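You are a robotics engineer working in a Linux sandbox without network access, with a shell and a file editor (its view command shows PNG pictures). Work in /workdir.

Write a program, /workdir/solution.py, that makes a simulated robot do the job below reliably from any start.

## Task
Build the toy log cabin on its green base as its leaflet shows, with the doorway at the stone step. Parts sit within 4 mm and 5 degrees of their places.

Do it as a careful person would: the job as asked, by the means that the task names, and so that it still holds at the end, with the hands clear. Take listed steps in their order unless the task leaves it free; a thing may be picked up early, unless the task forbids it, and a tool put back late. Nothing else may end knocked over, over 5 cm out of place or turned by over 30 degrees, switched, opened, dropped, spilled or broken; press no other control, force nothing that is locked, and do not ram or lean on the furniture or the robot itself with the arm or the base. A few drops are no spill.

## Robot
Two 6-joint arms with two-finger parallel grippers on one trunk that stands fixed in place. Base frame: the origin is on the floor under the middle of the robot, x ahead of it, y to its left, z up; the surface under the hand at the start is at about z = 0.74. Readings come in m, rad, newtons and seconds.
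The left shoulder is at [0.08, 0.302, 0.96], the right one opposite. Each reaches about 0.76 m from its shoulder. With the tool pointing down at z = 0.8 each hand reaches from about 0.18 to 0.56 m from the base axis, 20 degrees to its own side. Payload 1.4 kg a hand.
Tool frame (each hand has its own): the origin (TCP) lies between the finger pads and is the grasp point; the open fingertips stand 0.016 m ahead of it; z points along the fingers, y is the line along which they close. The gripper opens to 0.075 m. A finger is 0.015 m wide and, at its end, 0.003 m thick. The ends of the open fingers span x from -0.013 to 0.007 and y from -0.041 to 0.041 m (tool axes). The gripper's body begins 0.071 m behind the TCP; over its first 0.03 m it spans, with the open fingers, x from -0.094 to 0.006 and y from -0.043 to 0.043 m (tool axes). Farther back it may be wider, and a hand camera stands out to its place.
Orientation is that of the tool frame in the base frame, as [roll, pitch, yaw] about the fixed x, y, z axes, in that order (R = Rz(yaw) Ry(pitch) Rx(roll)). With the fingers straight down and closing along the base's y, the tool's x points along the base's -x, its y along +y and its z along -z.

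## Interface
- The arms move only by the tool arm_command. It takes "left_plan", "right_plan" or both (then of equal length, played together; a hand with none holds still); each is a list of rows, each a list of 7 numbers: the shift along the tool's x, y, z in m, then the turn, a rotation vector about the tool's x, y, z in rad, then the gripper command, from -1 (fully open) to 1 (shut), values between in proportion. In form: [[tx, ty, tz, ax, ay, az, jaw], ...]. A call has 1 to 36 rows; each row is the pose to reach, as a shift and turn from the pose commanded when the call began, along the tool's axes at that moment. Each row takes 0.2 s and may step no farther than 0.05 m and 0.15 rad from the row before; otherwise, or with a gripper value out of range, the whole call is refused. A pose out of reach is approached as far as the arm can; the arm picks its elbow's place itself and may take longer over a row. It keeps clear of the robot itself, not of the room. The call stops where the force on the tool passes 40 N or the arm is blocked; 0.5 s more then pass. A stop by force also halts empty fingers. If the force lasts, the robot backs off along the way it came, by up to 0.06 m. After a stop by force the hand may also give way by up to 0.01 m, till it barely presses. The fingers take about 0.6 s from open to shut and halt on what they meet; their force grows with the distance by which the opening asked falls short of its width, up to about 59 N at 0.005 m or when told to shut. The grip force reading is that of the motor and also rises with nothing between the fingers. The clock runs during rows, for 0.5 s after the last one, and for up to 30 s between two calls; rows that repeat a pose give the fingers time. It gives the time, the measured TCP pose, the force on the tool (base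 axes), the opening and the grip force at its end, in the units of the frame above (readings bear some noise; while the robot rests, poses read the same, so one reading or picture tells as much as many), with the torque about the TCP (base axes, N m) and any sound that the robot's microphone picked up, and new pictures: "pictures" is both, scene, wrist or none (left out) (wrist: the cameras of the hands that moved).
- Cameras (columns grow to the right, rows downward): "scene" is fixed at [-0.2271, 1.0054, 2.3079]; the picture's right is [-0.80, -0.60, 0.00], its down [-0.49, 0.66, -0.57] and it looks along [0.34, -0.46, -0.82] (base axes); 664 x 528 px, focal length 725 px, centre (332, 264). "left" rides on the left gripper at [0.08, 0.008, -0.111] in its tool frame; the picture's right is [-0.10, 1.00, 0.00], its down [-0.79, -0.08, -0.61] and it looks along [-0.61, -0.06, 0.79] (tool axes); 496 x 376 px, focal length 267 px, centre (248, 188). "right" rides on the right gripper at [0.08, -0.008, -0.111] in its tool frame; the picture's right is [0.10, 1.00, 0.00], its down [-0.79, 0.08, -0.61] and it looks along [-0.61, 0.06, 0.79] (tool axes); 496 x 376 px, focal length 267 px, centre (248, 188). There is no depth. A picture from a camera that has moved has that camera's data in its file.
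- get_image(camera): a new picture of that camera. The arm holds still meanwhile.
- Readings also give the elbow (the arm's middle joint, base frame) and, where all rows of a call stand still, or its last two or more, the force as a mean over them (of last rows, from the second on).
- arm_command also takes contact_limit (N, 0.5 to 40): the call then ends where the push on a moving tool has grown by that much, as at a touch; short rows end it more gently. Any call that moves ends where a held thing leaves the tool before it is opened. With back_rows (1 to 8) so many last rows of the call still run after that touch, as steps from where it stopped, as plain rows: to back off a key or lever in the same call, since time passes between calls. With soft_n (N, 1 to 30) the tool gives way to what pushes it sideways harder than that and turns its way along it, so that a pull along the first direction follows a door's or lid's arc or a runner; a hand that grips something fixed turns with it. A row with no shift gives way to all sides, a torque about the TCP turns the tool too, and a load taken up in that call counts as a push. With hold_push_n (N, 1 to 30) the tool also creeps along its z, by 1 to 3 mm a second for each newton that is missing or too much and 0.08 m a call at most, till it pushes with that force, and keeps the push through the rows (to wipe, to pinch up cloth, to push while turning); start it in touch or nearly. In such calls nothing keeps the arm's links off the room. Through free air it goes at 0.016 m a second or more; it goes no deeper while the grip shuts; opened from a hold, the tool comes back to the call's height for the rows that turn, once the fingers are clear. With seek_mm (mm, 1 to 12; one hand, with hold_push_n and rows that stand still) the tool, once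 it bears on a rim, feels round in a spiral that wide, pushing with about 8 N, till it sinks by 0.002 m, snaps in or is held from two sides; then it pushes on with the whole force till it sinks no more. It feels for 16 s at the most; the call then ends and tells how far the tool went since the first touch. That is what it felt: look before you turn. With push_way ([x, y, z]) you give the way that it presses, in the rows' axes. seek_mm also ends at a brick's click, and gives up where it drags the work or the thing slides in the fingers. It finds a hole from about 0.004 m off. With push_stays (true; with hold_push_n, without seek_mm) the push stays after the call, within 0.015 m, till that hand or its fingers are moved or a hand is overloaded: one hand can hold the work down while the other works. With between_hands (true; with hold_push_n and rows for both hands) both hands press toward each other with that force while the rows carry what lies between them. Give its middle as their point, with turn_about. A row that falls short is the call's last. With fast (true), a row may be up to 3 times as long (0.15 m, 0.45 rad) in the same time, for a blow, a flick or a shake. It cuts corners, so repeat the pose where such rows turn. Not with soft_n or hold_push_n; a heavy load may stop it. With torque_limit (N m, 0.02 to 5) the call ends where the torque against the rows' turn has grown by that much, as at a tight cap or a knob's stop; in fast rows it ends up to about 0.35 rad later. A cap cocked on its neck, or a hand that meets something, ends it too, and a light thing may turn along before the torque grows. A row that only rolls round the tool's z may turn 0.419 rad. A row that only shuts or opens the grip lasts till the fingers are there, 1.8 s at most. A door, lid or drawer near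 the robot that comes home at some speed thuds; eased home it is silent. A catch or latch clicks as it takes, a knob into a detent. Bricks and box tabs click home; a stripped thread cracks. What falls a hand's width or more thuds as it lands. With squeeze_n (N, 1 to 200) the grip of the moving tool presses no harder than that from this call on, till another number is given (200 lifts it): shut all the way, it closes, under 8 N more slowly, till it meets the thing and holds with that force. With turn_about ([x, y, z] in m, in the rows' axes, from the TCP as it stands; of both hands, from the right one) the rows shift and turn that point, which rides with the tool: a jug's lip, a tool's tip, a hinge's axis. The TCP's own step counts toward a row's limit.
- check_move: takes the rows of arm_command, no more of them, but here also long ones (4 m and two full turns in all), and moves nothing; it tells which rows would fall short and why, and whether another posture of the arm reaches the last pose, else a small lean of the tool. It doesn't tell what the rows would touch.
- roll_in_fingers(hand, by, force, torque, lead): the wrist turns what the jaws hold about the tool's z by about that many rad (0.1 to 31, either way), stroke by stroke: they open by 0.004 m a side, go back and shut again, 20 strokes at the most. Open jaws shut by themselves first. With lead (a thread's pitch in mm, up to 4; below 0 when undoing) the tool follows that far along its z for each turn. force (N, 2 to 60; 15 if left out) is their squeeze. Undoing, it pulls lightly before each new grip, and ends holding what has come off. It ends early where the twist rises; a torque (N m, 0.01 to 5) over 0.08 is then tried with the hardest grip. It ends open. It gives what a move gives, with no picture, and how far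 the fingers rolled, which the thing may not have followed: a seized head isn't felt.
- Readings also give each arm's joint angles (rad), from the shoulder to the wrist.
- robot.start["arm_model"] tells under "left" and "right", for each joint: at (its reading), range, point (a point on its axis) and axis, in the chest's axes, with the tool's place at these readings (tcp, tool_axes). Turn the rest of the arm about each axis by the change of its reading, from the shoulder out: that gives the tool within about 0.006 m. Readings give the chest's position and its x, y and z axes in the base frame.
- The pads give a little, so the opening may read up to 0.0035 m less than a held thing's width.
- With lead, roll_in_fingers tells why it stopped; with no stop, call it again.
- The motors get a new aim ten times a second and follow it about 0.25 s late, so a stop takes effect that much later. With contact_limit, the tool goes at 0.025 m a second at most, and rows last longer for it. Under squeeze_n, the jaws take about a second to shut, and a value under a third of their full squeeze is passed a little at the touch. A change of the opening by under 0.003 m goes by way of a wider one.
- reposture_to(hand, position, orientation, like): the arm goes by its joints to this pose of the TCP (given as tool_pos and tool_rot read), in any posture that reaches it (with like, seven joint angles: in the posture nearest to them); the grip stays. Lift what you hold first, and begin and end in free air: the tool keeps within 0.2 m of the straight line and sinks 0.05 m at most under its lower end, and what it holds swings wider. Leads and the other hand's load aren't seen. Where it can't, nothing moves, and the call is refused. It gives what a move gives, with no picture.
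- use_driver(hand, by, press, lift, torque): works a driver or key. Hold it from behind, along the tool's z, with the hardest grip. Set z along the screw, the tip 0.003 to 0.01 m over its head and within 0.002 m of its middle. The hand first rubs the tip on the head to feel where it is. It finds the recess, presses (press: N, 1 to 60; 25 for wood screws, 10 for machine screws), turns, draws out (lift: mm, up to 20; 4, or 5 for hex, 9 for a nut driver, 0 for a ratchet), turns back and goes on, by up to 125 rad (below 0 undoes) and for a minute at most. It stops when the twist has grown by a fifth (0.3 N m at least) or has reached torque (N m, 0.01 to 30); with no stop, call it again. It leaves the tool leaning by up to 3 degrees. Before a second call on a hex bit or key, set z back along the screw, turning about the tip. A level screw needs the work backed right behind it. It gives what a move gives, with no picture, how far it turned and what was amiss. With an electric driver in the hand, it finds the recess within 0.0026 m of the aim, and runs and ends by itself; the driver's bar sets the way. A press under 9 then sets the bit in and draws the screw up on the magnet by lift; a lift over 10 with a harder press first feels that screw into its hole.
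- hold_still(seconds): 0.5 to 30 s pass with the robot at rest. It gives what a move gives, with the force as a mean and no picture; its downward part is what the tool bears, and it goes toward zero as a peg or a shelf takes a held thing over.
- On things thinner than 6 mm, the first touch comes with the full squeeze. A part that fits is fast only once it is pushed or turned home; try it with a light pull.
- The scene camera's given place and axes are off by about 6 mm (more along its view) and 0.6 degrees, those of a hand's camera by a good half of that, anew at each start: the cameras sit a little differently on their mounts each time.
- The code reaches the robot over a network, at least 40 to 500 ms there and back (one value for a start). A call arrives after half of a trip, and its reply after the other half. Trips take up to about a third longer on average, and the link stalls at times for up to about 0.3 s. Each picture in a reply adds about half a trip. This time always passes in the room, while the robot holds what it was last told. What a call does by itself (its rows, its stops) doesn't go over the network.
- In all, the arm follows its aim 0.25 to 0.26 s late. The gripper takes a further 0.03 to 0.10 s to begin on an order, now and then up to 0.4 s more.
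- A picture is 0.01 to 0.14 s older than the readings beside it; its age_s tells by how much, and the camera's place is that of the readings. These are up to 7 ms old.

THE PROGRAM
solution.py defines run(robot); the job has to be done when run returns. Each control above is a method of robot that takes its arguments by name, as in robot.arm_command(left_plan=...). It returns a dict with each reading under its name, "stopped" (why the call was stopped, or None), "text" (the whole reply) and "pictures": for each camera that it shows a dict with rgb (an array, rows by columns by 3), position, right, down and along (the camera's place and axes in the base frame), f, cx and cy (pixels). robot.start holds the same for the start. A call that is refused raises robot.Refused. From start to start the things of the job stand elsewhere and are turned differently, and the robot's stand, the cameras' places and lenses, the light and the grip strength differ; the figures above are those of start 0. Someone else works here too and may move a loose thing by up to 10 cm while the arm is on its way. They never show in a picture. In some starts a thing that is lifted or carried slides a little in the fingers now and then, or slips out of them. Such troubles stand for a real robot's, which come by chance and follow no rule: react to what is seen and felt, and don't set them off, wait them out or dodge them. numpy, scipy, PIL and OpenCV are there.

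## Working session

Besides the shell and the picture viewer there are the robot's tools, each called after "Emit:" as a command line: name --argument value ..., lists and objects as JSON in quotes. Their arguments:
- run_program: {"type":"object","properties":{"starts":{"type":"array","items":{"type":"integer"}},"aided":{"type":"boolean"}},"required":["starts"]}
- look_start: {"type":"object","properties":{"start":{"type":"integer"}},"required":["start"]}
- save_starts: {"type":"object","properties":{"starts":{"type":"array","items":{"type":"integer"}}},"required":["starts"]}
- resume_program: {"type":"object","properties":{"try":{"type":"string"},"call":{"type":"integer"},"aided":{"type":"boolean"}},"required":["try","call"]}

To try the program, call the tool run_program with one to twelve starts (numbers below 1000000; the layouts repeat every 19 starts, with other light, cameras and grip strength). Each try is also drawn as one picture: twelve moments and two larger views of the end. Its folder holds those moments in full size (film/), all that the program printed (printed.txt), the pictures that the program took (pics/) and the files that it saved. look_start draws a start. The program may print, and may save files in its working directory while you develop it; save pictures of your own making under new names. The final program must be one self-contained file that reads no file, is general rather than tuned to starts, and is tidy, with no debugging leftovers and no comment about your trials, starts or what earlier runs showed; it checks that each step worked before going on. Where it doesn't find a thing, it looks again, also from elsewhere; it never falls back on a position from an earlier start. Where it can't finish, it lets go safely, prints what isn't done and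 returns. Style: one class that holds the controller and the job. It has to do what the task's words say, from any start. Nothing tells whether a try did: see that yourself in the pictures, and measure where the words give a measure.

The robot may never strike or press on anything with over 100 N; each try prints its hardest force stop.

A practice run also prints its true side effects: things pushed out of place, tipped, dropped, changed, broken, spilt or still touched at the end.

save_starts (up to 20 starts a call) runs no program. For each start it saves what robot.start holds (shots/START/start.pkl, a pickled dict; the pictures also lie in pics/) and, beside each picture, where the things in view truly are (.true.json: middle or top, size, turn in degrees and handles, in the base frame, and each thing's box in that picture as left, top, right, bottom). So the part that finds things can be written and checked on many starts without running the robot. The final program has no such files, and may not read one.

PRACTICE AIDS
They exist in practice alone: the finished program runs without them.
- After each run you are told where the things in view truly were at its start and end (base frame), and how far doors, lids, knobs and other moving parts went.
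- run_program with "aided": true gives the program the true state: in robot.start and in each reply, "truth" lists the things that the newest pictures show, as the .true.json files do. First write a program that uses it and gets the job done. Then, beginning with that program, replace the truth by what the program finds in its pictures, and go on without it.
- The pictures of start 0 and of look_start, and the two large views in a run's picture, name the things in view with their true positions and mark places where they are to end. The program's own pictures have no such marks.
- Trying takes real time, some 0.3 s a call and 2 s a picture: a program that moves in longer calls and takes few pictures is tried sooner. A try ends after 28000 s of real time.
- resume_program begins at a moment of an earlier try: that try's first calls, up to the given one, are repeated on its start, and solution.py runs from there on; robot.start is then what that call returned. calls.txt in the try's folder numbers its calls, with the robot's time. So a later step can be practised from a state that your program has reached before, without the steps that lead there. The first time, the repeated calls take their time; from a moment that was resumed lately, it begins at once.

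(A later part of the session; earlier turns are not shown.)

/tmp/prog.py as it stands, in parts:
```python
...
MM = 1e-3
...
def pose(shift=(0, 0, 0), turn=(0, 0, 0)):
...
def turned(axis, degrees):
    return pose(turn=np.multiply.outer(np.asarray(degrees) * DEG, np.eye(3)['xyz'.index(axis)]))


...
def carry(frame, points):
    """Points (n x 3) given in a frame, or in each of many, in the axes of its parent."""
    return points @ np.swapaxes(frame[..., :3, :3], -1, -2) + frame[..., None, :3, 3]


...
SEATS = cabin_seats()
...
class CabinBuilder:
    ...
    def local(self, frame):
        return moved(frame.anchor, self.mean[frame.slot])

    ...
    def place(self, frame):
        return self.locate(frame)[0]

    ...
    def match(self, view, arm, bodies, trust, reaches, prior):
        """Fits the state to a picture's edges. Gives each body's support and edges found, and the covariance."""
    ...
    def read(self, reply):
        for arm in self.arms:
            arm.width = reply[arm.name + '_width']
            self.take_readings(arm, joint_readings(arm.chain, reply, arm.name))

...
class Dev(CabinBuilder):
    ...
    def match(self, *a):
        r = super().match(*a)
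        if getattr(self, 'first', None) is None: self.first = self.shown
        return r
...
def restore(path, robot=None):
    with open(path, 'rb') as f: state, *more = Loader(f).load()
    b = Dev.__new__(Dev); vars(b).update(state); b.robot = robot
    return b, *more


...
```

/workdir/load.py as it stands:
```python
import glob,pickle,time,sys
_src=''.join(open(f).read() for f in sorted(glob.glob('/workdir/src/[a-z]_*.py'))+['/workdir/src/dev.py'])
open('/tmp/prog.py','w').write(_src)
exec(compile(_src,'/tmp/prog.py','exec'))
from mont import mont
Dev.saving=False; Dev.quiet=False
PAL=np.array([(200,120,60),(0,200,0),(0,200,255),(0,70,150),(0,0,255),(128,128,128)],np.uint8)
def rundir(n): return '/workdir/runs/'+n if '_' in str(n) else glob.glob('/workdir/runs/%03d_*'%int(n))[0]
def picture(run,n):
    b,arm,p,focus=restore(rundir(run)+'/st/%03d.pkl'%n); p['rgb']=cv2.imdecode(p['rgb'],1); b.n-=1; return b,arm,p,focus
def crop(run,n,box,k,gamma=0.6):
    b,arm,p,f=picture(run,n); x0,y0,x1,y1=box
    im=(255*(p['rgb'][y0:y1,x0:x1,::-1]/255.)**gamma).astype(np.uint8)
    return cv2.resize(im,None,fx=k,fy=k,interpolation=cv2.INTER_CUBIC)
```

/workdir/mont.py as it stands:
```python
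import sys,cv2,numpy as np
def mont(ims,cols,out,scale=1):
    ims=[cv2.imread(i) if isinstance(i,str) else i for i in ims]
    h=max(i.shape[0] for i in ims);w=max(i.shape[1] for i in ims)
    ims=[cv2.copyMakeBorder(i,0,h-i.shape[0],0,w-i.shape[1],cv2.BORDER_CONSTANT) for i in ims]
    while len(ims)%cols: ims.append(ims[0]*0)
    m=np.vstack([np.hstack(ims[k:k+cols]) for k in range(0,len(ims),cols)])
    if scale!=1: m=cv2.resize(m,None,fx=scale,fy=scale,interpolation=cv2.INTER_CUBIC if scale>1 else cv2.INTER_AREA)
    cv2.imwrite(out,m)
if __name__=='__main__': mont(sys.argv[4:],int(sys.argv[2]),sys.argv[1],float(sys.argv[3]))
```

Emit:
run_program --starts '[20,22,25,27,4,11,12,0]'

```text
start 20: the program ran to its end; ended at 1561 s after 711 calls; force stops 0; side effects: none; picture: runs/015_start20/film.png
truly, at the start (base frame, m): cabin base middle [0.422, -0.024, 0.756], turned 161.0 degrees; short log middle [0.337, 0.471, 0.75], turned -150.0 degrees; short log middle [0.419, 0.469, 0.75], turned -144.0 degrees; long log middle [0.325, 0.287, 0.75], turned -108.0 degrees; medium log middle [0.379, -0.196, 0.75], turned -12.0 degrees; medium log middle [0.372, -0.264, 0.75], turned 5.0 degrees; short log middle [0.532, 0.359, 0.75], turned -179.0 degrees; short log middle [0.587, 0.47, 0.75], turned -140.0 degrees; long log middle [0.396, 0.2, 0.75], turned -92.0 degrees; medium log middle [0.395, -0.314, 0.75], turned 2.0 degrees; medium log middle [0.432, -0.363, 0.75], turned -5.0 degrees; long log middle [0.452, 0.2, 0.75], turned -89.0 degrees; long log middle [0.543, 0.214, 0.75], turned -83.0 degrees; gable middle [0.524, -0.495, 0.765], turned -105.0 degrees; roof panel middle [0.562, -0.256, 0.749], turned -91.0 degrees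; gable middle [0.382, -0.517, 0.765], turned 32.0 degrees
truly, at the end (base frame, m): cabin base middle [0.422, -0.024, 0.756], turned 161.0 degrees; long log middle [0.407, -0.07, 0.811], turned 161.0 degrees; medium log middle [0.471, -0.051, 0.782], turned 71.0 degrees; medium log middle [0.367, -0.015, 0.782], turned 71.0 degrees; long log middle [0.407, -0.071, 0.792], turned 161.0 degrees; medium log middle [0.472, -0.051, 0.802], turned 71.0 degrees; medium log middle [0.368, -0.014, 0.802], turned 70.0 degrees; long log middle [0.433, 0.005, 0.811], turned 161.0 degrees; long log middle [0.406, -0.071, 0.772], turned -19.0 degrees; gable middle [0.472, -0.051, 0.837], turned -19.0 degrees; roof panel middle [0.434, 0.004, 0.847], turned -19.0 degrees; gable middle [0.369, -0.014, 0.837], turned 161.0 degrees; roof panel middle [0.407, -0.069, 0.847], turned -19.0 degrees; ridge beam middle [0.421, -0.033, 0.864], turned 161.0 degrees; chimney middle [0.422, -0.033, 0.885], turned -109.0 degrees
pictures 232 calls 711 clock 1561.0 real 2716 parts 18

start 22: the program ran to its end; ended at 2414 s after 1268 calls; force stops 0; side effects: none; picture: runs/015_start22/film.png
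truly, at the start (base frame, m): cabin base middle [0.447, -0.019, 0.756], turned -97.0 degrees; short log middle [0.384, 0.445, 0.75], turned 72.0 degrees; short log middle [0.315, 0.369, 0.75], turned -63.0 degrees; long log middle [0.342, 0.229, 0.75], turned -89.0 degrees; medium log middle [0.401, -0.197, 0.75], turned 6.0 degrees; medium log middle [0.365, -0.256, 0.75], turned 4.0 degrees; short log middle [0.579, 0.448, 0.75], turned 108.0 degrees; short log middle [0.603, 0.345, 0.75], turned 134.0 degrees; long log middle [0.395, 0.216, 0.75], turned -98.0 degrees; medium log middle [0.415, -0.31, 0.75], turned 8.0 degrees; medium log middle [0.385, -0.367, 0.75], turned 10.0 degrees; long log middle [0.451, 0.241, 0.75], turned -83.0 degrees; long log middle [0.566, 0.257, 0.75], turned -26.0 degrees; gable middle [0.371, -0.432, 0.765], turned -78.0 degrees; roof panel middle [0.63, -0.432, 0.749], turned -71.0 degrees; gable middle [0.354, -0.55, 0.765], turned 26.0 degrees
truly, at the end (base frame, m): cabin base middle [0.448, -0.019, 0.756], turned -97.0 degrees; short log middle [0.411, -0.07, 0.772], turned 83.0 degrees; long log middle [0.498, -0.025, 0.811], turned -97.0 degrees; medium log middle [0.451, -0.075, 0.802], turned -7.0 degrees; medium log middle [0.465, 0.034, 0.802], turned -7.0 degrees; short log middle [0.411, -0.07, 0.792], turned 83.0 degrees; long log middle [0.497, -0.026, 0.772], turned -97.0 degrees; medium log middle [0.45, -0.075, 0.782], turned -7.0 degrees; long log middle [0.497, -0.026, 0.792], turned -97.0 degrees; long log middle [0.419, -0.015, 0.811], turned -97.0 degrees; gable middle [0.465, 0.034, 0.837], turned -97.0 degrees; roof panel middle [0.497, -0.025, 0.847], turned -97.0 degrees; gable middle [0.452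, -0.076, 0.837], turned 83.0 degrees; roof panel middle [0.42, -0.018, 0.847], turned -97.0 degrees; ridge beam middle [0.458, -0.021, 0.864], turned 83.0 degrees; chimney middle [0.458, -0.021, 0.885], turned -8.0 degrees
pictures 406 calls 1268 clock 2414.3 real 4550 parts 18

start 25: the program ran to its end; ended at 1347 s after 503 calls; force stops 0; side effects: none; picture: runs/015_start25/film.png
truly, at the start (base frame, m): cabin base middle [0.514, -0.03, 0.756], turned 106.0 degrees; short log middle [0.398, 0.397, 0.75], turned 64.0 degrees; short log middle [0.362, 0.293, 0.75], turned -71.0 degrees; long log middle [0.335, 0.068, 0.75], turned -93.0 degrees; medium log middle [0.439, -0.196, 0.75], turned -3.0 degrees; medium log middle [0.433, -0.258, 0.75], turned 0.0 degrees; short log middle [0.463, 0.392, 0.75], turned -61.0 degrees; short log middle [0.624, 0.402, 0.75], turned -79.0 degrees; long log middle [0.416, 0.202, 0.75], turned 95.0 degrees; medium log middle [0.402, -0.296, 0.75], turned 1.0 degrees; medium log middle [0.426, -0.378, 0.75], turned 10.0 degrees; long log middle [0.483, 0.199, 0.75], turned -87.0 degrees; long log middle [0.567, 0.238, 0.75], turned -100.0 degrees; gable middle [0.459, -0.55, 0.765], turned -58.0 degrees; roof panel middle [0.562, -0.292, 0.749], turned -93.0 degrees; gable middle [0.531, -0.465, 0.765], turned -86.0 degrees
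truly, at the end (base frame, m): cabin base middle [0.514, -0.03, 0.756], turned 106.0 degrees; short log middle [0.527, 0.031, 0.772], turned 106.0 degrees; short log middle [0.558, -0.075, 0.772], turned -74.0 degrees; long log middle [0.466, -0.044, 0.772], turned -74.0 degrees; medium log middle [0.52, -0.085, 0.782], turned 17.0 degrees; short log middle [0.558, -0.074, 0.792], turned -75.0 degrees; long log middle [0.466, -0.044, 0.792], turned 106.0 degrees; medium log middle [0.519, -0.085, 0.802], turned 17.0 degrees; long log middle [0.542, -0.021, 0.811], turned -73.0 degrees; long log middle [0.465, -0.044, 0.811], turned 107.0 degrees; gable middle [0.489, 0.019, 0.837], turned -74.0 degrees; roof panel middle [0.542, -0.023, 0.847], turned -73.0 degrees; gable middle [0.52, -0.087, 0.837], turned -73.0 degrees; roof panel middle [0.467, -0.044, 0.847], turned 107.0 degrees; ridge beam middle [0.505, -0.034, 0.864], turned -73.0 degrees; chimney middle [0.505, -0.034, 0.885], turned -167.0 degrees
pictures 218 calls 503 clock 1347.2 real 2290 parts 18

start 27: the program ran to its end; ended at 2515 s after 624 calls; force stops 0; side effects: none; picture: runs/015_start27/film.png
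truly, at the start (base frame, m): cabin base middle [0.282, -0.017, 0.756], turned -95.0 degrees; short log middle [0.185, 0.395, 0.75], turned -69.0 degrees; short log middle [0.243, 0.325, 0.75], turned 27.0 degrees; long log middle [0.18, 0.199, 0.75], turned -77.0 degrees; medium log middle [0.211, -0.18, 0.75], turned 0.0 degrees; medium log middle [0.208, -0.251, 0.75], turned -17.0 degrees; short log middle [0.264, 0.424, 0.75], turned -95.0 degrees; short log middle [0.329, 0.334, 0.75], turned 9.0 degrees; long log middle [0.242, 0.201, 0.75], turned -94.0 degrees; medium log middle [0.258, -0.318, 0.75], turned 3.0 degrees; medium log middle [0.232, -0.393, 0.75], turned -3.0 degrees; long log middle [0.315, 0.204, 0.75], turned -92.0 degrees; long log middle [0.425, 0.211, 0.75], turned -103.0 degrees; gable middle [0.392, -0.422, 0.765], turned 38.0 degrees; roof panel middle [0.467, -0.208, 0.749], turned 2.0 degrees; gable middle [0.299, -0.531, 0.765], turned -86.0 degrees
truly, at the end (base frame, m): cabin base middle [0.282, -0.017, 0.756], turned -95.0 degrees; short log middle [0.246, -0.068, 0.792], turned 84.0 degrees; medium log middle [0.211, -0.18, 0.75], turned 0.0 degrees; medium log middle [0.208, -0.251, 0.75], turned -17.0 degrees; short log middle [0.257, 0.041, 0.792], turned -95.0 degrees; short log middle [0.257, 0.04, 0.772], turned -95.0 degrees; long log middle [0.242, 0.201, 0.75], turned -94.0 degrees; medium log middle [0.296, 0.037, 0.782], turned -6.0 degrees; medium log middle [0.286, -0.072, 0.782], turned -6.0 degrees; long log middle [0.331, -0.022, 0.772], turned 85.0 degrees; long log middle [0.331, -0.021, 0.792], turned 84.0 degrees; gable middle [0.392, -0.422, 0.765], turned 38.0 degrees; roof panel middle [0.467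, -0.208, 0.749], turned 2.0 degrees; gable middle [0.299, -0.531, 0.765], turned -86.0 degrees; roof panel middle [0.514, -0.046, 0.749], turned 95.0 degrees; ridge beam middle [0.542, 0.177, 0.757], turned 91.0 degrees
Not finished: a medium log could not be seated. Not in place: medium log, medium log, long log, long log, gable, gable, ridge beam, roof panel, roof panel, chimney
pictures 498 calls 624 clock 2515.4 real 3102 parts 15

start 4: the program ran to its end; ended at 1297 s after 463 calls; force stops 0; side effects: none; picture: runs/015_start4/film.png
truly, at the start (base frame, m): cabin base middle [0.473, -0.102, 0.756], turned -83.0 degrees; short log middle [0.408, 0.301, 0.75], turned -138.0 degrees; short log middle [0.416, 0.414, 0.75], turned 112.0 degrees; long log middle [0.327, 0.195, 0.75], turned -92.0 degrees; medium log middle [0.39, -0.251, 0.75], turned 3.0 degrees; medium log middle [0.402, -0.315, 0.75], turned -2.0 degrees; short log middle [0.642, 0.341, 0.75], turned 100.0 degrees; long log middle [0.4, 0.129, 0.75], turned -80.0 degrees; medium log middle [0.396, -0.364, 0.75], turned -4.0 degrees; medium log middle [0.388, -0.41, 0.75], turned -3.0 degrees; long log middle [0.469, 0.121, 0.75], turned -96.0 degrees; long log middle [0.558, 0.167, 0.75], turned 89.0 degrees; gable middle [0.376, -0.47, 0.765], turned 83.0 degrees; roof panel middle [0.535, -0.325, 0.749], turned -87.0 degrees; gable middle [0.447, -0.575, 0.765], turned -109.0 degrees; roof panel middle [0.699, -0.385, 0.749], turned 11.0 degrees
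truly, at the end (base frame, m): cabin base middle [0.473, -0.102, 0.756], turned -83.0 degrees; short log middle [0.45, -0.159, 0.792], turned 96.0 degrees; short log middle [0.45, -0.16, 0.772], turned -83.0 degrees; long log middle [0.523, -0.095, 0.792], turned -83.0 degrees; medium log middle [0.49, -0.155, 0.802], turned 6.0 degrees; medium log middle [0.476, -0.045, 0.802], turned 6.0 degrees; short log middle [0.437, -0.051, 0.772], turned 97.0 degrees; short log middle [0.437, -0.05, 0.792], turned 96.0 degrees; long log middle [0.523, -0.096, 0.772], turned -83.0 degrees; medium log middle [0.49, -0.155, 0.782], turned 7.0 degrees; medium log middle [0.477, -0.046, 0.782], turned 7.0 degrees; long log middle [0.523, -0.095, 0.811], turned -83.0 degrees; long log middle [0.444, -0.105, 0.811], turned 97.0 degrees; gable middle [0.49, -0.155, 0.837], turned 97.0 degrees; roof panel middle [0.522, -0.096, 0.847], turned -83.0 degrees; gable middle [0.477, -0.046, 0.837], turned -83.0 degrees
pictures 196 calls 463 clock 1297.3 real 2180 parts 18

start 11: the program ran to its end; ended at 1007 s after 407 calls; force stops 0; side effects: none; picture: runs/015_start11/film.png
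truly, at the start (base frame, m): cabin base middle [0.49, 0.066, 0.756], turned -71.0 degrees; short log middle [0.334, 0.489, 0.75], turned 128.0 degrees; short log middle [0.458, 0.463, 0.75], turned 95.0 degrees; long log middle [0.302, 0.218, 0.75], turned -93.0 degrees; medium log middle [0.423, -0.103, 0.75], turned -3.0 degrees; medium log middle [0.381, -0.165, 0.75], turned 2.0 degrees; short log middle [0.424, 0.531, 0.75], turned -158.0 degrees; short log middle [0.519, 0.454, 0.75], turned 138.0 degrees; long log middle [0.359, 0.324, 0.75], turned -90.0 degrees; medium log middle [0.377, -0.213, 0.75], turned 1.0 degrees; medium log middle [0.38, -0.275, 0.75], turned -5.0 degrees; long log middle [0.434, 0.321, 0.75], turned -78.0 degrees; long log middle [0.507, 0.298, 0.75], turned 81.0 degrees; gable middle [0.348, -0.342, 0.765], turned 112.0 degrees; roof panel middle [0.513, -0.22, 0.749], turned -98.0 degrees; gable middle [0.642, -0.405, 0.765], turned -99.0 degrees
truly, at the end (base frame, m): cabin base middle [0.49, 0.066, 0.756], turned -71.0 degrees; short log middle [0.479, 0.003, 0.772], turned 109.0 degrees; short log middle [0.479, 0.004, 0.792], turned 109.0 degrees; long log middle [0.537, 0.081, 0.772], turned -71.0 degrees; long log middle [0.537, 0.08, 0.792], turned -71.0 degrees; roof panel middle [0.534, 0.083, 0.847], turned -71.0 degrees; roof panel middle [0.462, 0.056, 0.847], turned -71.0 degrees; chimney middle [0.777, 0.489, 0.755], turned -55.0 degrees
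Not finished: no chimney is in reach. Not in place: chimney
pictures 166 calls 407 clock 1006.8 real 1745 parts 18

start 12: the program ran to its end; ended at 1041 s after 445 calls; force stops 0; side effects: none; picture: runs/015_start12/film.png
truly, at the start (base frame, m): cabin base middle [0.434, 0.026, 0.756], turned 84.0 degrees; short log middle [0.328, 0.475, 0.75], turned -141.0 degrees; short log middle [0.371, 0.402, 0.75], turned -174.0 degrees; long log middle [0.311, 0.298, 0.75], turned 93.0 degrees; medium log middle [0.364, -0.141, 0.75], turned 11.0 degrees; medium log middle [0.437, -0.209, 0.75], turned -8.0 degrees; short log middle [0.444, 0.394, 0.75], turned -32.0 degrees; short log middle [0.598, 0.378, 0.75], turned -105.0 degrees; long log middle [0.412, 0.246, 0.75], turned -89.0 degrees; medium log middle [0.405, -0.259, 0.75], turned 3.0 degrees; medium log middle [0.38, -0.31, 0.75], turned -3.0 degrees; long log middle [0.455, 0.266, 0.75], turned -89.0 degrees; long log middle [0.626, 0.22, 0.75], turned -80.0 degrees; gable middle [0.414, -0.365, 0.765], turned -95.0 degrees; roof panel middle [0.617, -0.082, 0.749], turned -69.0 degrees; gable middle [0.425, -0.496, 0.765], turned 127.0 degrees
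truly, at the end (base frame, m): cabin base middle [0.434, 0.026, 0.756], turned 84.0 degrees; short log middle [0.47, 0.077, 0.772], turned 83.0 degrees; short log middle [0.469, 0.076, 0.792], turned 83.0 degrees; medium log middle [0.43, 0.081, 0.782], turned -6.0 degrees; medium log middle [0.43, 0.082, 0.802], turned -7.0 degrees; short log middle [0.458, -0.032, 0.772], turned -96.0 degrees; short log middle [0.458, -0.032, 0.792], turned -96.0 degrees; long log middle [0.463, 0.023, 0.811], turned 84.0 degrees; medium log middle [0.418, -0.028, 0.782], turned -6.0 degrees; medium log middle [0.418, -0.027, 0.802], turned -6.0 degrees; long log middle [0.384, 0.031, 0.772], turned 84.0 degrees; gable middle [0.43, 0.081, 0.837], turned -97.0 degrees; roof panel middle [0.462, 0.022, 0.847], turned -97.0 degrees; gable middle [0.417, -0.028, 0.837], turned 83.0 degrees; roof panel middle [0.385, 0.031, 0.847], turned -97.0 degrees; ridge beam middle [0.424, 0.026, 0.864], turned -97.0 degrees
pictures 181 calls 445 clock 1041.0 real 1779 parts 18

start 0: the program ran to its end; ended at 1172 s after 514 calls; force stops 0; side effects: none; picture: runs/015_start0/film.png
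truly, at the start (base frame, m): cabin base middle [0.345, 0.111, 0.756], turned 86.0 degrees; short log middle [0.348, 0.514, 0.75], turned -112.0 degrees; short log middle [0.283, 0.512, 0.75], turned -173.0 degrees; long log middle [0.301, 0.356, 0.75], turned -87.0 degrees; medium log middle [0.315, -0.046, 0.75], turned -6.0 degrees; medium log middle [0.338, -0.115, 0.75], turned 2.0 degrees; short log middle [0.406, 0.544, 0.75], turned -103.0 degrees; short log middle [0.488, 0.508, 0.75], turned -114.0 degrees; long log middle [0.351, 0.351, 0.75], turned -91.0 degrees; medium log middle [0.358, -0.158, 0.75], turned -1.0 degrees; medium log middle [0.301, -0.239, 0.75], turned 9.0 degrees; long log middle [0.403, 0.346, 0.75], turned -95.0 degrees; long log middle [0.501, 0.353, 0.75], turned -102.0 degrees; gable middle [0.35, -0.294, 0.765], turned -98.0 degrees; roof panel middle [0.57, -0.181, 0.749], turned -129.0 degrees; gable middle [0.333, -0.391, 0.765], turned 68.0 degrees
truly, at the end (base frame, m): cabin base middle [0.345, 0.111, 0.756], turned 86.0 degrees; long log middle [0.373, 0.108, 0.811], turned 86.0 degrees; medium log middle [0.33, 0.057, 0.782], turned -4.0 degrees; medium log middle [0.339, 0.167, 0.782], turned -4.0 degrees; short log middle [0.378, 0.163, 0.792], turned -94.0 degrees; medium log middle [0.338, 0.166, 0.802], turned -4.0 degrees; long log middle [0.295, 0.115, 0.772], turned 86.0 degrees; long log middle [0.293, 0.114, 0.811], turned 86.0 degrees; gable middle [0.337, 0.166, 0.837], turned 86.0 degrees; roof panel middle [0.294, 0.113, 0.847], turned 86.0 degrees; gable middle [0.329, 0.056, 0.837], turned 86.0 degrees; roof panel middle [0.371, 0.107, 0.847], turned 86.0 degrees; ridge beam middle [0.334,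 0.11, 0.864], turned -94.0 degrees; chimney middle [0.334, 0.111, 0.885], turned 86.0 degrees
pictures 208 calls 514 clock 1171.4 real 2072 parts 18
```

```bash
cd /workdir; pkill -f mon.txt; sed -n '1~5p' /tmp/mon.txt; ls runs/015_start0 runs/015_start0/film; cat > sm.py <<'E'
import sys,re,glob
# one line per move: what was planned, how many calls it took, lowerings, centrings, trouble
for run in sys.argv[1:]:
    for d in sorted(glob.glob('/workdir/runs/%s*'%run)):
        L=open(d+'/log.txt').read().split('\n')[:-1]; print('==',d.split('/')[-1],L[-1].split()[:2])
        idx=[i for i,l in enumerate(L) if ' plan ' in l]+[len(L)-1]; out=[]
        for i,j in zip(idx,idx[1:]):
            seg=L[i:j]; c=int(L[j].split()[0][1:])-int(L[i].split()[0][1:]); cnt=lambda t:sum(' '+t in l for l in seg)
            m=re.match(r'c(\d+) p(\d+) plan (\w+) .*?(left|right) (\S+) .*\) (.*)',L[i])
            flags=''.join(' '+t+('x%d'%cnt(t) if cnt(t)>1 else '') for t in ('STOP','SLIPPED','forget','survey') if cnt(t))
            out.append('c%s %s%s %s>%s %dc%s%s%s'%(m[1],m[3][:3],m[4][0].upper(),m[5],m[6].replace('seat ','') if 'seat' in m[6] else 'spot',c,' L%d'%cnt('lower') if cnt('gripped') else ' NOPICK',' C%d'%(cnt('centre')-1) if cnt('centre')>1 else '',flags))
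        print(' | '.join(out))
E
python3 sm.py 015
```

```text
00:50:15 342 1.33
01:00:16 1048 3.20 517 513 508 503 537 492 509 465 4044
01:10:16 1079 2.94 950 975 961 926 989 914 993 864 7572
01:20:17 1045 1.77 1379 1395 1440 1357 1425 1287 1525 1289 11097
01:30:17 720 0.86 1601 1395 1472 1857 1825 1698 2068 1596 13512
01:40:17 604 0.37 1601 1395 1472 2157 2249 1698 2654 1596 14822
01:50:18 482 0.18 1601 1395 1472 2157 2762 1698 2782 1596 15463
02:00:18 469 0.21 1601 1395 1472 2157 3272 1698 2782 1596 15973
runs/015_start0:
calls.pkl
calls.txt
end.pkl
film
film.png
live.txt
log.txt
pics
printed.txt
solution.py
st
start.pkl

runs/015_start0/film:
00_0s.png
01_41s.png
02_93s.png
03_134s.png
04_194s.png
05_271s.png
06_388s.png
07_535s.png
08_740s.png
09_872s.png
10_1022s.png
11_1172s.png
== 015_start0 ['c514', 'p208']
c13 shoL 0.2>0 13c L1 | c26 shoL 0.2>1 16c L1 | c42 lonL 0.2>2 13c L1 | c55 medL 0.0>3 17c L1 | c72 medL 0.0>4 16c L1 | c88 shoL 0.0>5 14c L1 C1 | c102 shoL 0.0>6 14c L1 | c116 lonL 0.0>7 18c L1 C1 | c134 medL 0.7>8 28c L2 | c162 medR 0.0>9 20c L1 C1 | c182 lonL 0.0>10 21c L1 C2 | c203 lonL 0.0>11 15c L1 C1 | c218 gabR 3.1>12 29c L1 C2 | c247 gabR 0.0>13 20c L1 C1 | c267 ridL 4.2>14 29c L2 C2 | c296 rooL 0.3>15 57c L4 C2 | c353 rooR 0.3>16 17c L1 C1 | c370 chiL 4.1>17 118c L9 | c488 chiL 2.0>17 26c L2 C1
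== 015_start11 ['c407', 'p166']
c16 lonL 0.4>0 2c NOPICK | c18 lonL 0.4>0 13c L1 | c31 shoL 0.3>1 12c L1 | c43 shoL 0.2>2 15c L1 C1 | c58 medR 0.3>3 25c L1 | c83 medL 0.3>4 20c L1 | c103 lonL 0.3>5 19c L1 C2 | c122 shoL 0.3>6 21c L1 C1 | c143 shoL 0.0>7 14c L1 | c157 medR 0.3>8 24c L1 | c181 medR 1.3>9 27c L1 C1 | c208 lonL 0.3>10 19c L1 C2 | c227 lonL 0.0>11 16c L1 | c243 gabR 0.5>12 26c L1 C2 | c269 gabR 1.6>13 22c L1 | c291 ridL 1.5>14 48c L4 C1 forget survey | c339 rooR 6.9>spot 13c L1 | c352 rooL 3.8>15 18c L1 | c370 rooR 6.4>16 23c L1 C2 | c393 chiL 17.9>spot 14c L0
== 015_start12 ['c445', 'p181']
c19 shoL 0.2>0 18c L1 C2 | c37 shoL 0.4>1 19c L1 | c56 lonL 0.2>2 12c L1 | c68 medR 0.4>3 26c L2 | c94 medR 0.0>4 13c L1 | c107 shoL 0.0>5 13c L1 | c120 shoL 0.4>6 18c L1 | c138 lonL 0.0>7 16c L1 | c154 medR 0.4>8 34c L2 C2 | c188 medR 0.0>9 22c L1 C2 | c210 lonL 0.0>10 13c L1 | c223 lonL 1.1>11 16c L1 | c239 gabR 0.9>12 15c L1 | c254 gabR 1.5>13 19c L1 | c273 ridL 11.3>spot 20c L1 forget survey | c293 ridL 0.0>14 26c L2 C1 | c319 rooR 3.7>15 17c L1 C1 | c336 rooR 5.1>16 49c L2 C2 | c385 chiL 0.3>17 60c L4
== 015_start20 ['c711', 'p232']
c18 shoL 1.1>0 13c L1 | c31 lonL 0.3>1 18c L1 | c49 shoL 0.2>2 12c L1 | c61 medR 0.0>3 14c L1 | c75 medR 0.0>4 16c L1 | c91 shoL 1.1>5 23c L2 C1 | c114 lonL 0.2>6 39c L2 C1 | c153 shoL 2.5>7 17c L1 C1 | c170 medR 0.0>8 16c L1 | c186 medR 0.0>9 17c L1 | c203 lonL 0.0>10 12c L1 | c215 lonL 0.3>11 18c L1 | c233 gabR 0.0>12 26c L1 | c259 gabR 0.0>13 47c L1 C2 | c306 ridL 3.4>14 128c L5 C1 | c434 rooR 1.6>15 114c L3 C2 | c548 rooR 7.3>16 24c L1 C2 forget survey | c572 chiL 14.6>spot 14c L1 | c586 chiR 0.0>17 125c L6 C1
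== 015_start22 ['c1268', 'p406']
c32 lonL 1.0>0 21c L1 survey | c53 shoL 0.2>1 27c L1 C1 forget surveyx6 | c80 shoL 0.4>2 19c L1 | c99 medR 0.3>3 19c L1 C2 | c118 medR 0.0>4 15c L1 | c133 lonL 0.8>5 22c L1 C1 forget surveyx2 | c155 shoL 0.3>6 20c L1 C1 | c175 shoL 0.9>7 16c L1 C1 | c191 medR 0.3>8 22c L1 C2 | c213 medR 0.0>9 13c L1 | c226 lonL 0.8>10 18c L1 | c244 lonL 0.0>11 16c L1 C1 | c260 gabR 0.4>12 19c L1 C2 | c279 gabR 0.3>13 19c L1 C1 | c298 ridL 11.2>14 39c L2 | c337 rooR 3.7>15 18c L1 | c355 rooR 0.8>16 17c L1 | c372 chiL 0.8>17 237c L6 | c609 chiR 0.3>17 95c L9 | c704 chiR 2.3>17 66c L6 C2 | c770 chiR 5.6>spot 14c L1 | c784 rooR 3.7>15 141c L6 C2 | c925 chiR 2.3>17 175c L9 | c1100 chiR 4.3>17 168c L9 C1
== 015_start25 ['c503', 'p218']
c27 shoL 5.0>0 15c L1 C1 | c42 shoL 0.4>1 19c L1 | c61 lonR 0.2>2 32c L2 | c93 medR 0.0>3 18c L1 C1 | c111 medR 0.3>4 18c L1 | c129 shoL 5.1>5 18c L1 C1 | c147 shoL 0.5>6 14c L1 | c161 lonL 0.3>7 20c L1 C1 | c181 medR 0.3>8 15c L1 C1 | c196 medR 0.3>9 15c L1 | c211 lonL 1.1>10 29c L1 | c240 lonL 0.3>11 19c L1 C2 | c259 gabR 0.0>12 97c L7 C1 | c356 gabR 2.3>13 15c L1 C1 | c371 ridR 13.8>spot 28c L2 | c399 ridR 0.8>14 28c L2 C2 | c427 rooR 4.8>15 20c L1 C2 | c447 rooR 1.7>16 26c L1 C2 forget | c473 chiL 1.4>17 2c NOPICK | c475 chiL 3.4>17 1c NOPICK | c476 chiL 1.4>17 27c L2
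== 015_start27 ['c624', 'p498']
c73 lonL 0.2>0 49c L1 forget surveyx30 | c122 shoL 0.2>1 48c L1 C1 forgetx2 surveyx30 | c170 shoL 0.2>2 60c L3 forgetx2 surveyx30 | c230 medR 0.3>3 48c L1 forget surveyx30 | c278 medR 0.3>4 47c L1 forget surveyx30 | c325 lonL 0.0>5 53c L1 C2 forgetx2 surveyx30 | c378 shoL 0.3>6 52c L1 C2 surveyx30 | c430 shoL 7.2>spot 46c L1 surveyx30 | c476 shoL 0.0>7 148c L1 forgetx3 surveyx120
== 015_start4 ['c463', 'p196']
c17 lonR 0.4>0 21c L1 | c38 shoL 4.9>1 17c L1 | c55 shoL 0.4>2 18c L1 C1 | c73 medR 0.0>3 14c L0 STOP SLIPPED forget surveyx5 | c87 medR 0.0>3 18c L1 | c105 medR 0.0>4 14c L1 forget surveyx2 | c119 lonR 0.3>5 18c L1 C1 | c137 shoL 4.9>6 15c L1 | c152 shoL 1.0>7 18c L1 | c170 medR 0.3>8 15c L1 | c185 rooR 3.1>spot 12c L1 | c197 medR 15.3>9 23c L1 C2 | c220 lonR 1.0>10 25c L1 forget surveyx3 | c245 lonL 1.0>11 21c L1 C1 | c266 gabR 0.0>12 19c L1 | c285 gabR 0.0>13 9c L0 STOP SLIPPED forget survey | c294 gabR 0.0>13 16c L1 | c310 ridL 5.8>spot 16c L1 | c326 ridR 0.0>14 31c L2 C1 | c357 rooR 2.3>15 22c L1 C2 | c379 rooR 6.6>spot 15c L1 | c394 rooR 0.0>16 13c L1 | c407 chiR 1.0>17 56c L4
```

```bash
cd /workdir && cat > chk.py <<'E'
from load import *
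import re
# python3 chk.py RUN "basex basey yaw; kind x y z; ..."  -> true errors (cabin frame, mm) beside the program's own estimate
def chk(run,text=''):
    b=restore(rundir(run)+'/end.pkl')[0]; est={}
    for p in b.parts:
        if p.seat: est[p.seat]=(b.local(p)[:3,3]-p.seat.place[:3,3])/MM
    print(run,' '.join('%s%+.1f%+.1f'%(s.kind[:2],*est[s][:2]) for s in b.seats if s in est))
    if text:
        items=[x.split() for x in text.split(';')]; x,y,yaw=map(float,items[0]); B=pose((x*MM,y*MM,.74))@turned('z',yaw)@pose((0,.01,0)); out=[]
        for k,*v in items[1:]:
            q=carry(inv(B),np.array([list(map(float,v))])*MM)[0]/MM
            c=[s for s in SEATS if s.kind.startswith(k)]; at=lambda s:s.place[:3,3]/MM*([1,38.7/37.1,1] if k=='ro' else 1)
            s=min(c,key=lambda s:norm(at(s)-q)); out.append('%s true%+.1f%+.1f est%+.1f%+.1f'%(k,*(q-at(s))[:2],*est.get(s,(99,99))[:2]))
        print('    '+' | '.join(out))
if __name__=='__main__': chk(*sys.argv[1:])
E
python3 - <<'E'
import sys; sys.path.insert(0,'/workdir')
from chk import *
chk('015_start20','422 -24 161; lo 407 -70 811; lo 433 5 811; ga 472 -51 837; ga 369 -14 837; ro 434 4 847; ro 407 -69 847; ri 421 -33 864; ch 422 -33 885')
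chk('015_start22','448 -19 -97; lo 498 -25 811; lo 419 -15 811; ga 465 34 837; ga 452 -76 837; ro 497 -25 847; ro 420 -18 847; ri 458 -21 864; ch 458 -21 885')
chk('015_start25','514 -30 106; lo 542 -21 811; lo 465 -44 811; ga 489 19 837; ga 520 -87 837; ro 542 -23 847; ro 467 -44 847; ri 505 -34 864; ch 505 -34 885')
chk('015_start4','473 -102 -83; lo 523 -95 811; lo 444 -105 811; ga 490 -155 837; ga 477 -46 837; ro 522 -96 847')
chk('015_start12','434 26 84; lo 463 23 811; ga 430 81 837; ga 417 -28 837; ro 462 22 847; ro 385 31 847; ri 424 26 864')
chk('015_start0','345 111 86; lo 373 108 811; lo 293 114 811; ga 337 166 837; ga 329 56 837; ro 294 113 847; ro 371 107 847; ri 334 110 864; ch 334 111 885')
E
```

```text
015_start20 sh+1.0-0.2 lo+0.7-1.1 sh-0.4-0.1 me+0.4-0.4 me-0.1-0.7 sh+0.6-0.6 lo-0.2-1.6 sh-0.7-0.7 me-0.5-0.2 me-0.7-2.1 lo-0.6-0.6 lo+0.4-0.7 ga+1.2-0.3 ga+0.5-1.7 ri+0.4-1.0 ro-0.3-0.5 ro+1.4-1.3 ch-0.3-1.5
    lo true-0.8-1.6 est+0.4-0.7 | lo true-1.0-1.0 est-0.6-0.6 | ga true-1.1-0.7 est+1.2-0.3 | ga true-1.6-2.2 est+0.5-1.7 | ro true-2.2-1.7 est-0.3-0.5 | ro true-0.5-1.3 est+1.4-1.3 | ri true-2.0-1.2 est+0.4-1.0 | ch true-2.9-1.5 est-0.3-1.5
015_start22 lo+1.4+0.4 sh-0.4-1.0 sh+0.6-0.8 me+1.0-0.3 me+1.2-1.2 lo+2.2-0.1 sh+0.8-0.5 sh+1.3-0.3 me+1.7+2.5 me+1.7+0.6 lo+0.6+1.9 lo+0.3-0.6 ga+0.9-0.1 ga+0.1+0.1 ri-0.6-1.8 ro+0.3-0.2 ro+1.5+1.1 ch-0.0-0.8
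    lo true-0.1+0.4 est+0.6+1.9 | lo true-0.4+0.7 est+0.3-0.6 | ga true+0.3+0.4 est+0.9-0.1 | ga true+1.1+0.9 est+0.1+0.1 | ro true-0.0+0.7 est+0.3-0.2 | ro true+2.4+0.8 est+1.5+1.1 | ri true+0.8+0.2 est-0.6-1.8 | ch true+0.8+0.2 est-0.0-0.8
015_start25 sh+0.0+1.0 sh+0.4+1.2 lo-0.1+0.6 me+0.4-0.7 me+0.0+0.5 sh+1.3-0.2 sh+0.5+0.6 lo-0.2-0.4 me+0.6-0.2 me+0.9+0.3 lo+1.0+1.4 lo+0.2+0.7 ga-0.8-0.5 ga+0.1+1.5 ri+0.2+0.2 ro+0.4+0.3 ro+0.4+0.2 ch-1.7-0.3
    lo true+0.9+0.6 est+1.0+1.4 | lo true+0.0+1.0 est+0.2+0.7 | ga true-1.0+0.5 est+0.1+1.5 | ga true-1.4-0.1 est-0.8-0.5 | ro true-1.0-0.1 est+0.4+0.3 | ro true-0.5+0.3 est+0.4+0.2 | ri true-1.4-0.2 est+0.2+0.2 | ch true-1.4-0.2 est-1.7-0.3
015_start4 lo-0.2-0.7 sh-0.4-0.4 sh+0.7-0.3 me+0.6-0.6 me+0.3-0.1 lo-0.8+0.1 sh-1.2+0.2 sh-0.9-0.3 me+0.2+0.0 me-0.5-0.9 lo-0.5-0.2 lo-0.9-0.2 ga-0.7-0.5 ga-0.3-0.5 ri-0.6+0.6 ro-0.6-0.6 ro+0.0+0.2 ch-1.3+1.0
    lo true-0.9+0.5 est-0.5-0.2 | lo true-0.6+0.9 est-0.9-0.2 | ga true-0.3+0.4 est-0.7-0.5 | ga true-0.1+0.8 est-0.3-0.5 | ro true+0.0+0.7 est-0.6-0.6
015_start12 sh-0.3+0.5 sh-0.0-0.1 lo-0.1+1.1 me-0.7+0.3 me-1.2-0.1 sh-1.0+1.8 sh-0.2-0.2 lo-0.4+0.5 me-0.4+0.1 me+0.7-0.2 lo+0.1+0.3 lo+1.4+1.0 ga-0.1-0.1 ga-0.3+0.6 ri-1.3+0.4 ro-0.2+0.4 ro-0.5-0.1 ch-1.5-0.1
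    lo true+0.0+0.8 est+0.1+0.3 | ga true-0.7-0.3 est-0.1-0.1 | ga true-0.5+1.3 est-0.3+0.6 | ro true-1.1+0.4 est-0.2+0.4 | ro true-0.1+0.6 est-0.5-0.1 | ri true-1.0-0.1 est-1.3+0.4
015_start0 sh+0.3-0.2 sh+0.5+0.4 lo+1.8+0.6 me+1.0+0.2 me-0.5+1.9 sh-0.2+0.1 sh+0.6+1.7 lo+0.8+1.7 me-0.5+1.4 me-0.6+1.7 lo-0.6+1.7 lo+0.5+2.8 ga-0.8+1.9 ga-0.9+2.2 ri-1.2+1.1 ro-2.2+2.4 ro-1.3+1.7 ch-1.1+0.7
    lo true-1.0+1.9 est-0.6+1.7 | lo true-0.6+2.1 est+0.5+2.8 | ga true-0.7+1.8 est-0.8+1.9 | ga true-1.0+2.1 est-0.9+2.2 | ro true-1.6+2.3 est-1.3+1.7 | ro true-2.2+2.5 est-2.2+2.4 | ri true-1.8+0.9 est-1.2+1.1 | ch true-0.8+1.0 est-1.1+0.7
```

View /workdir/runs/015_start4/film.png

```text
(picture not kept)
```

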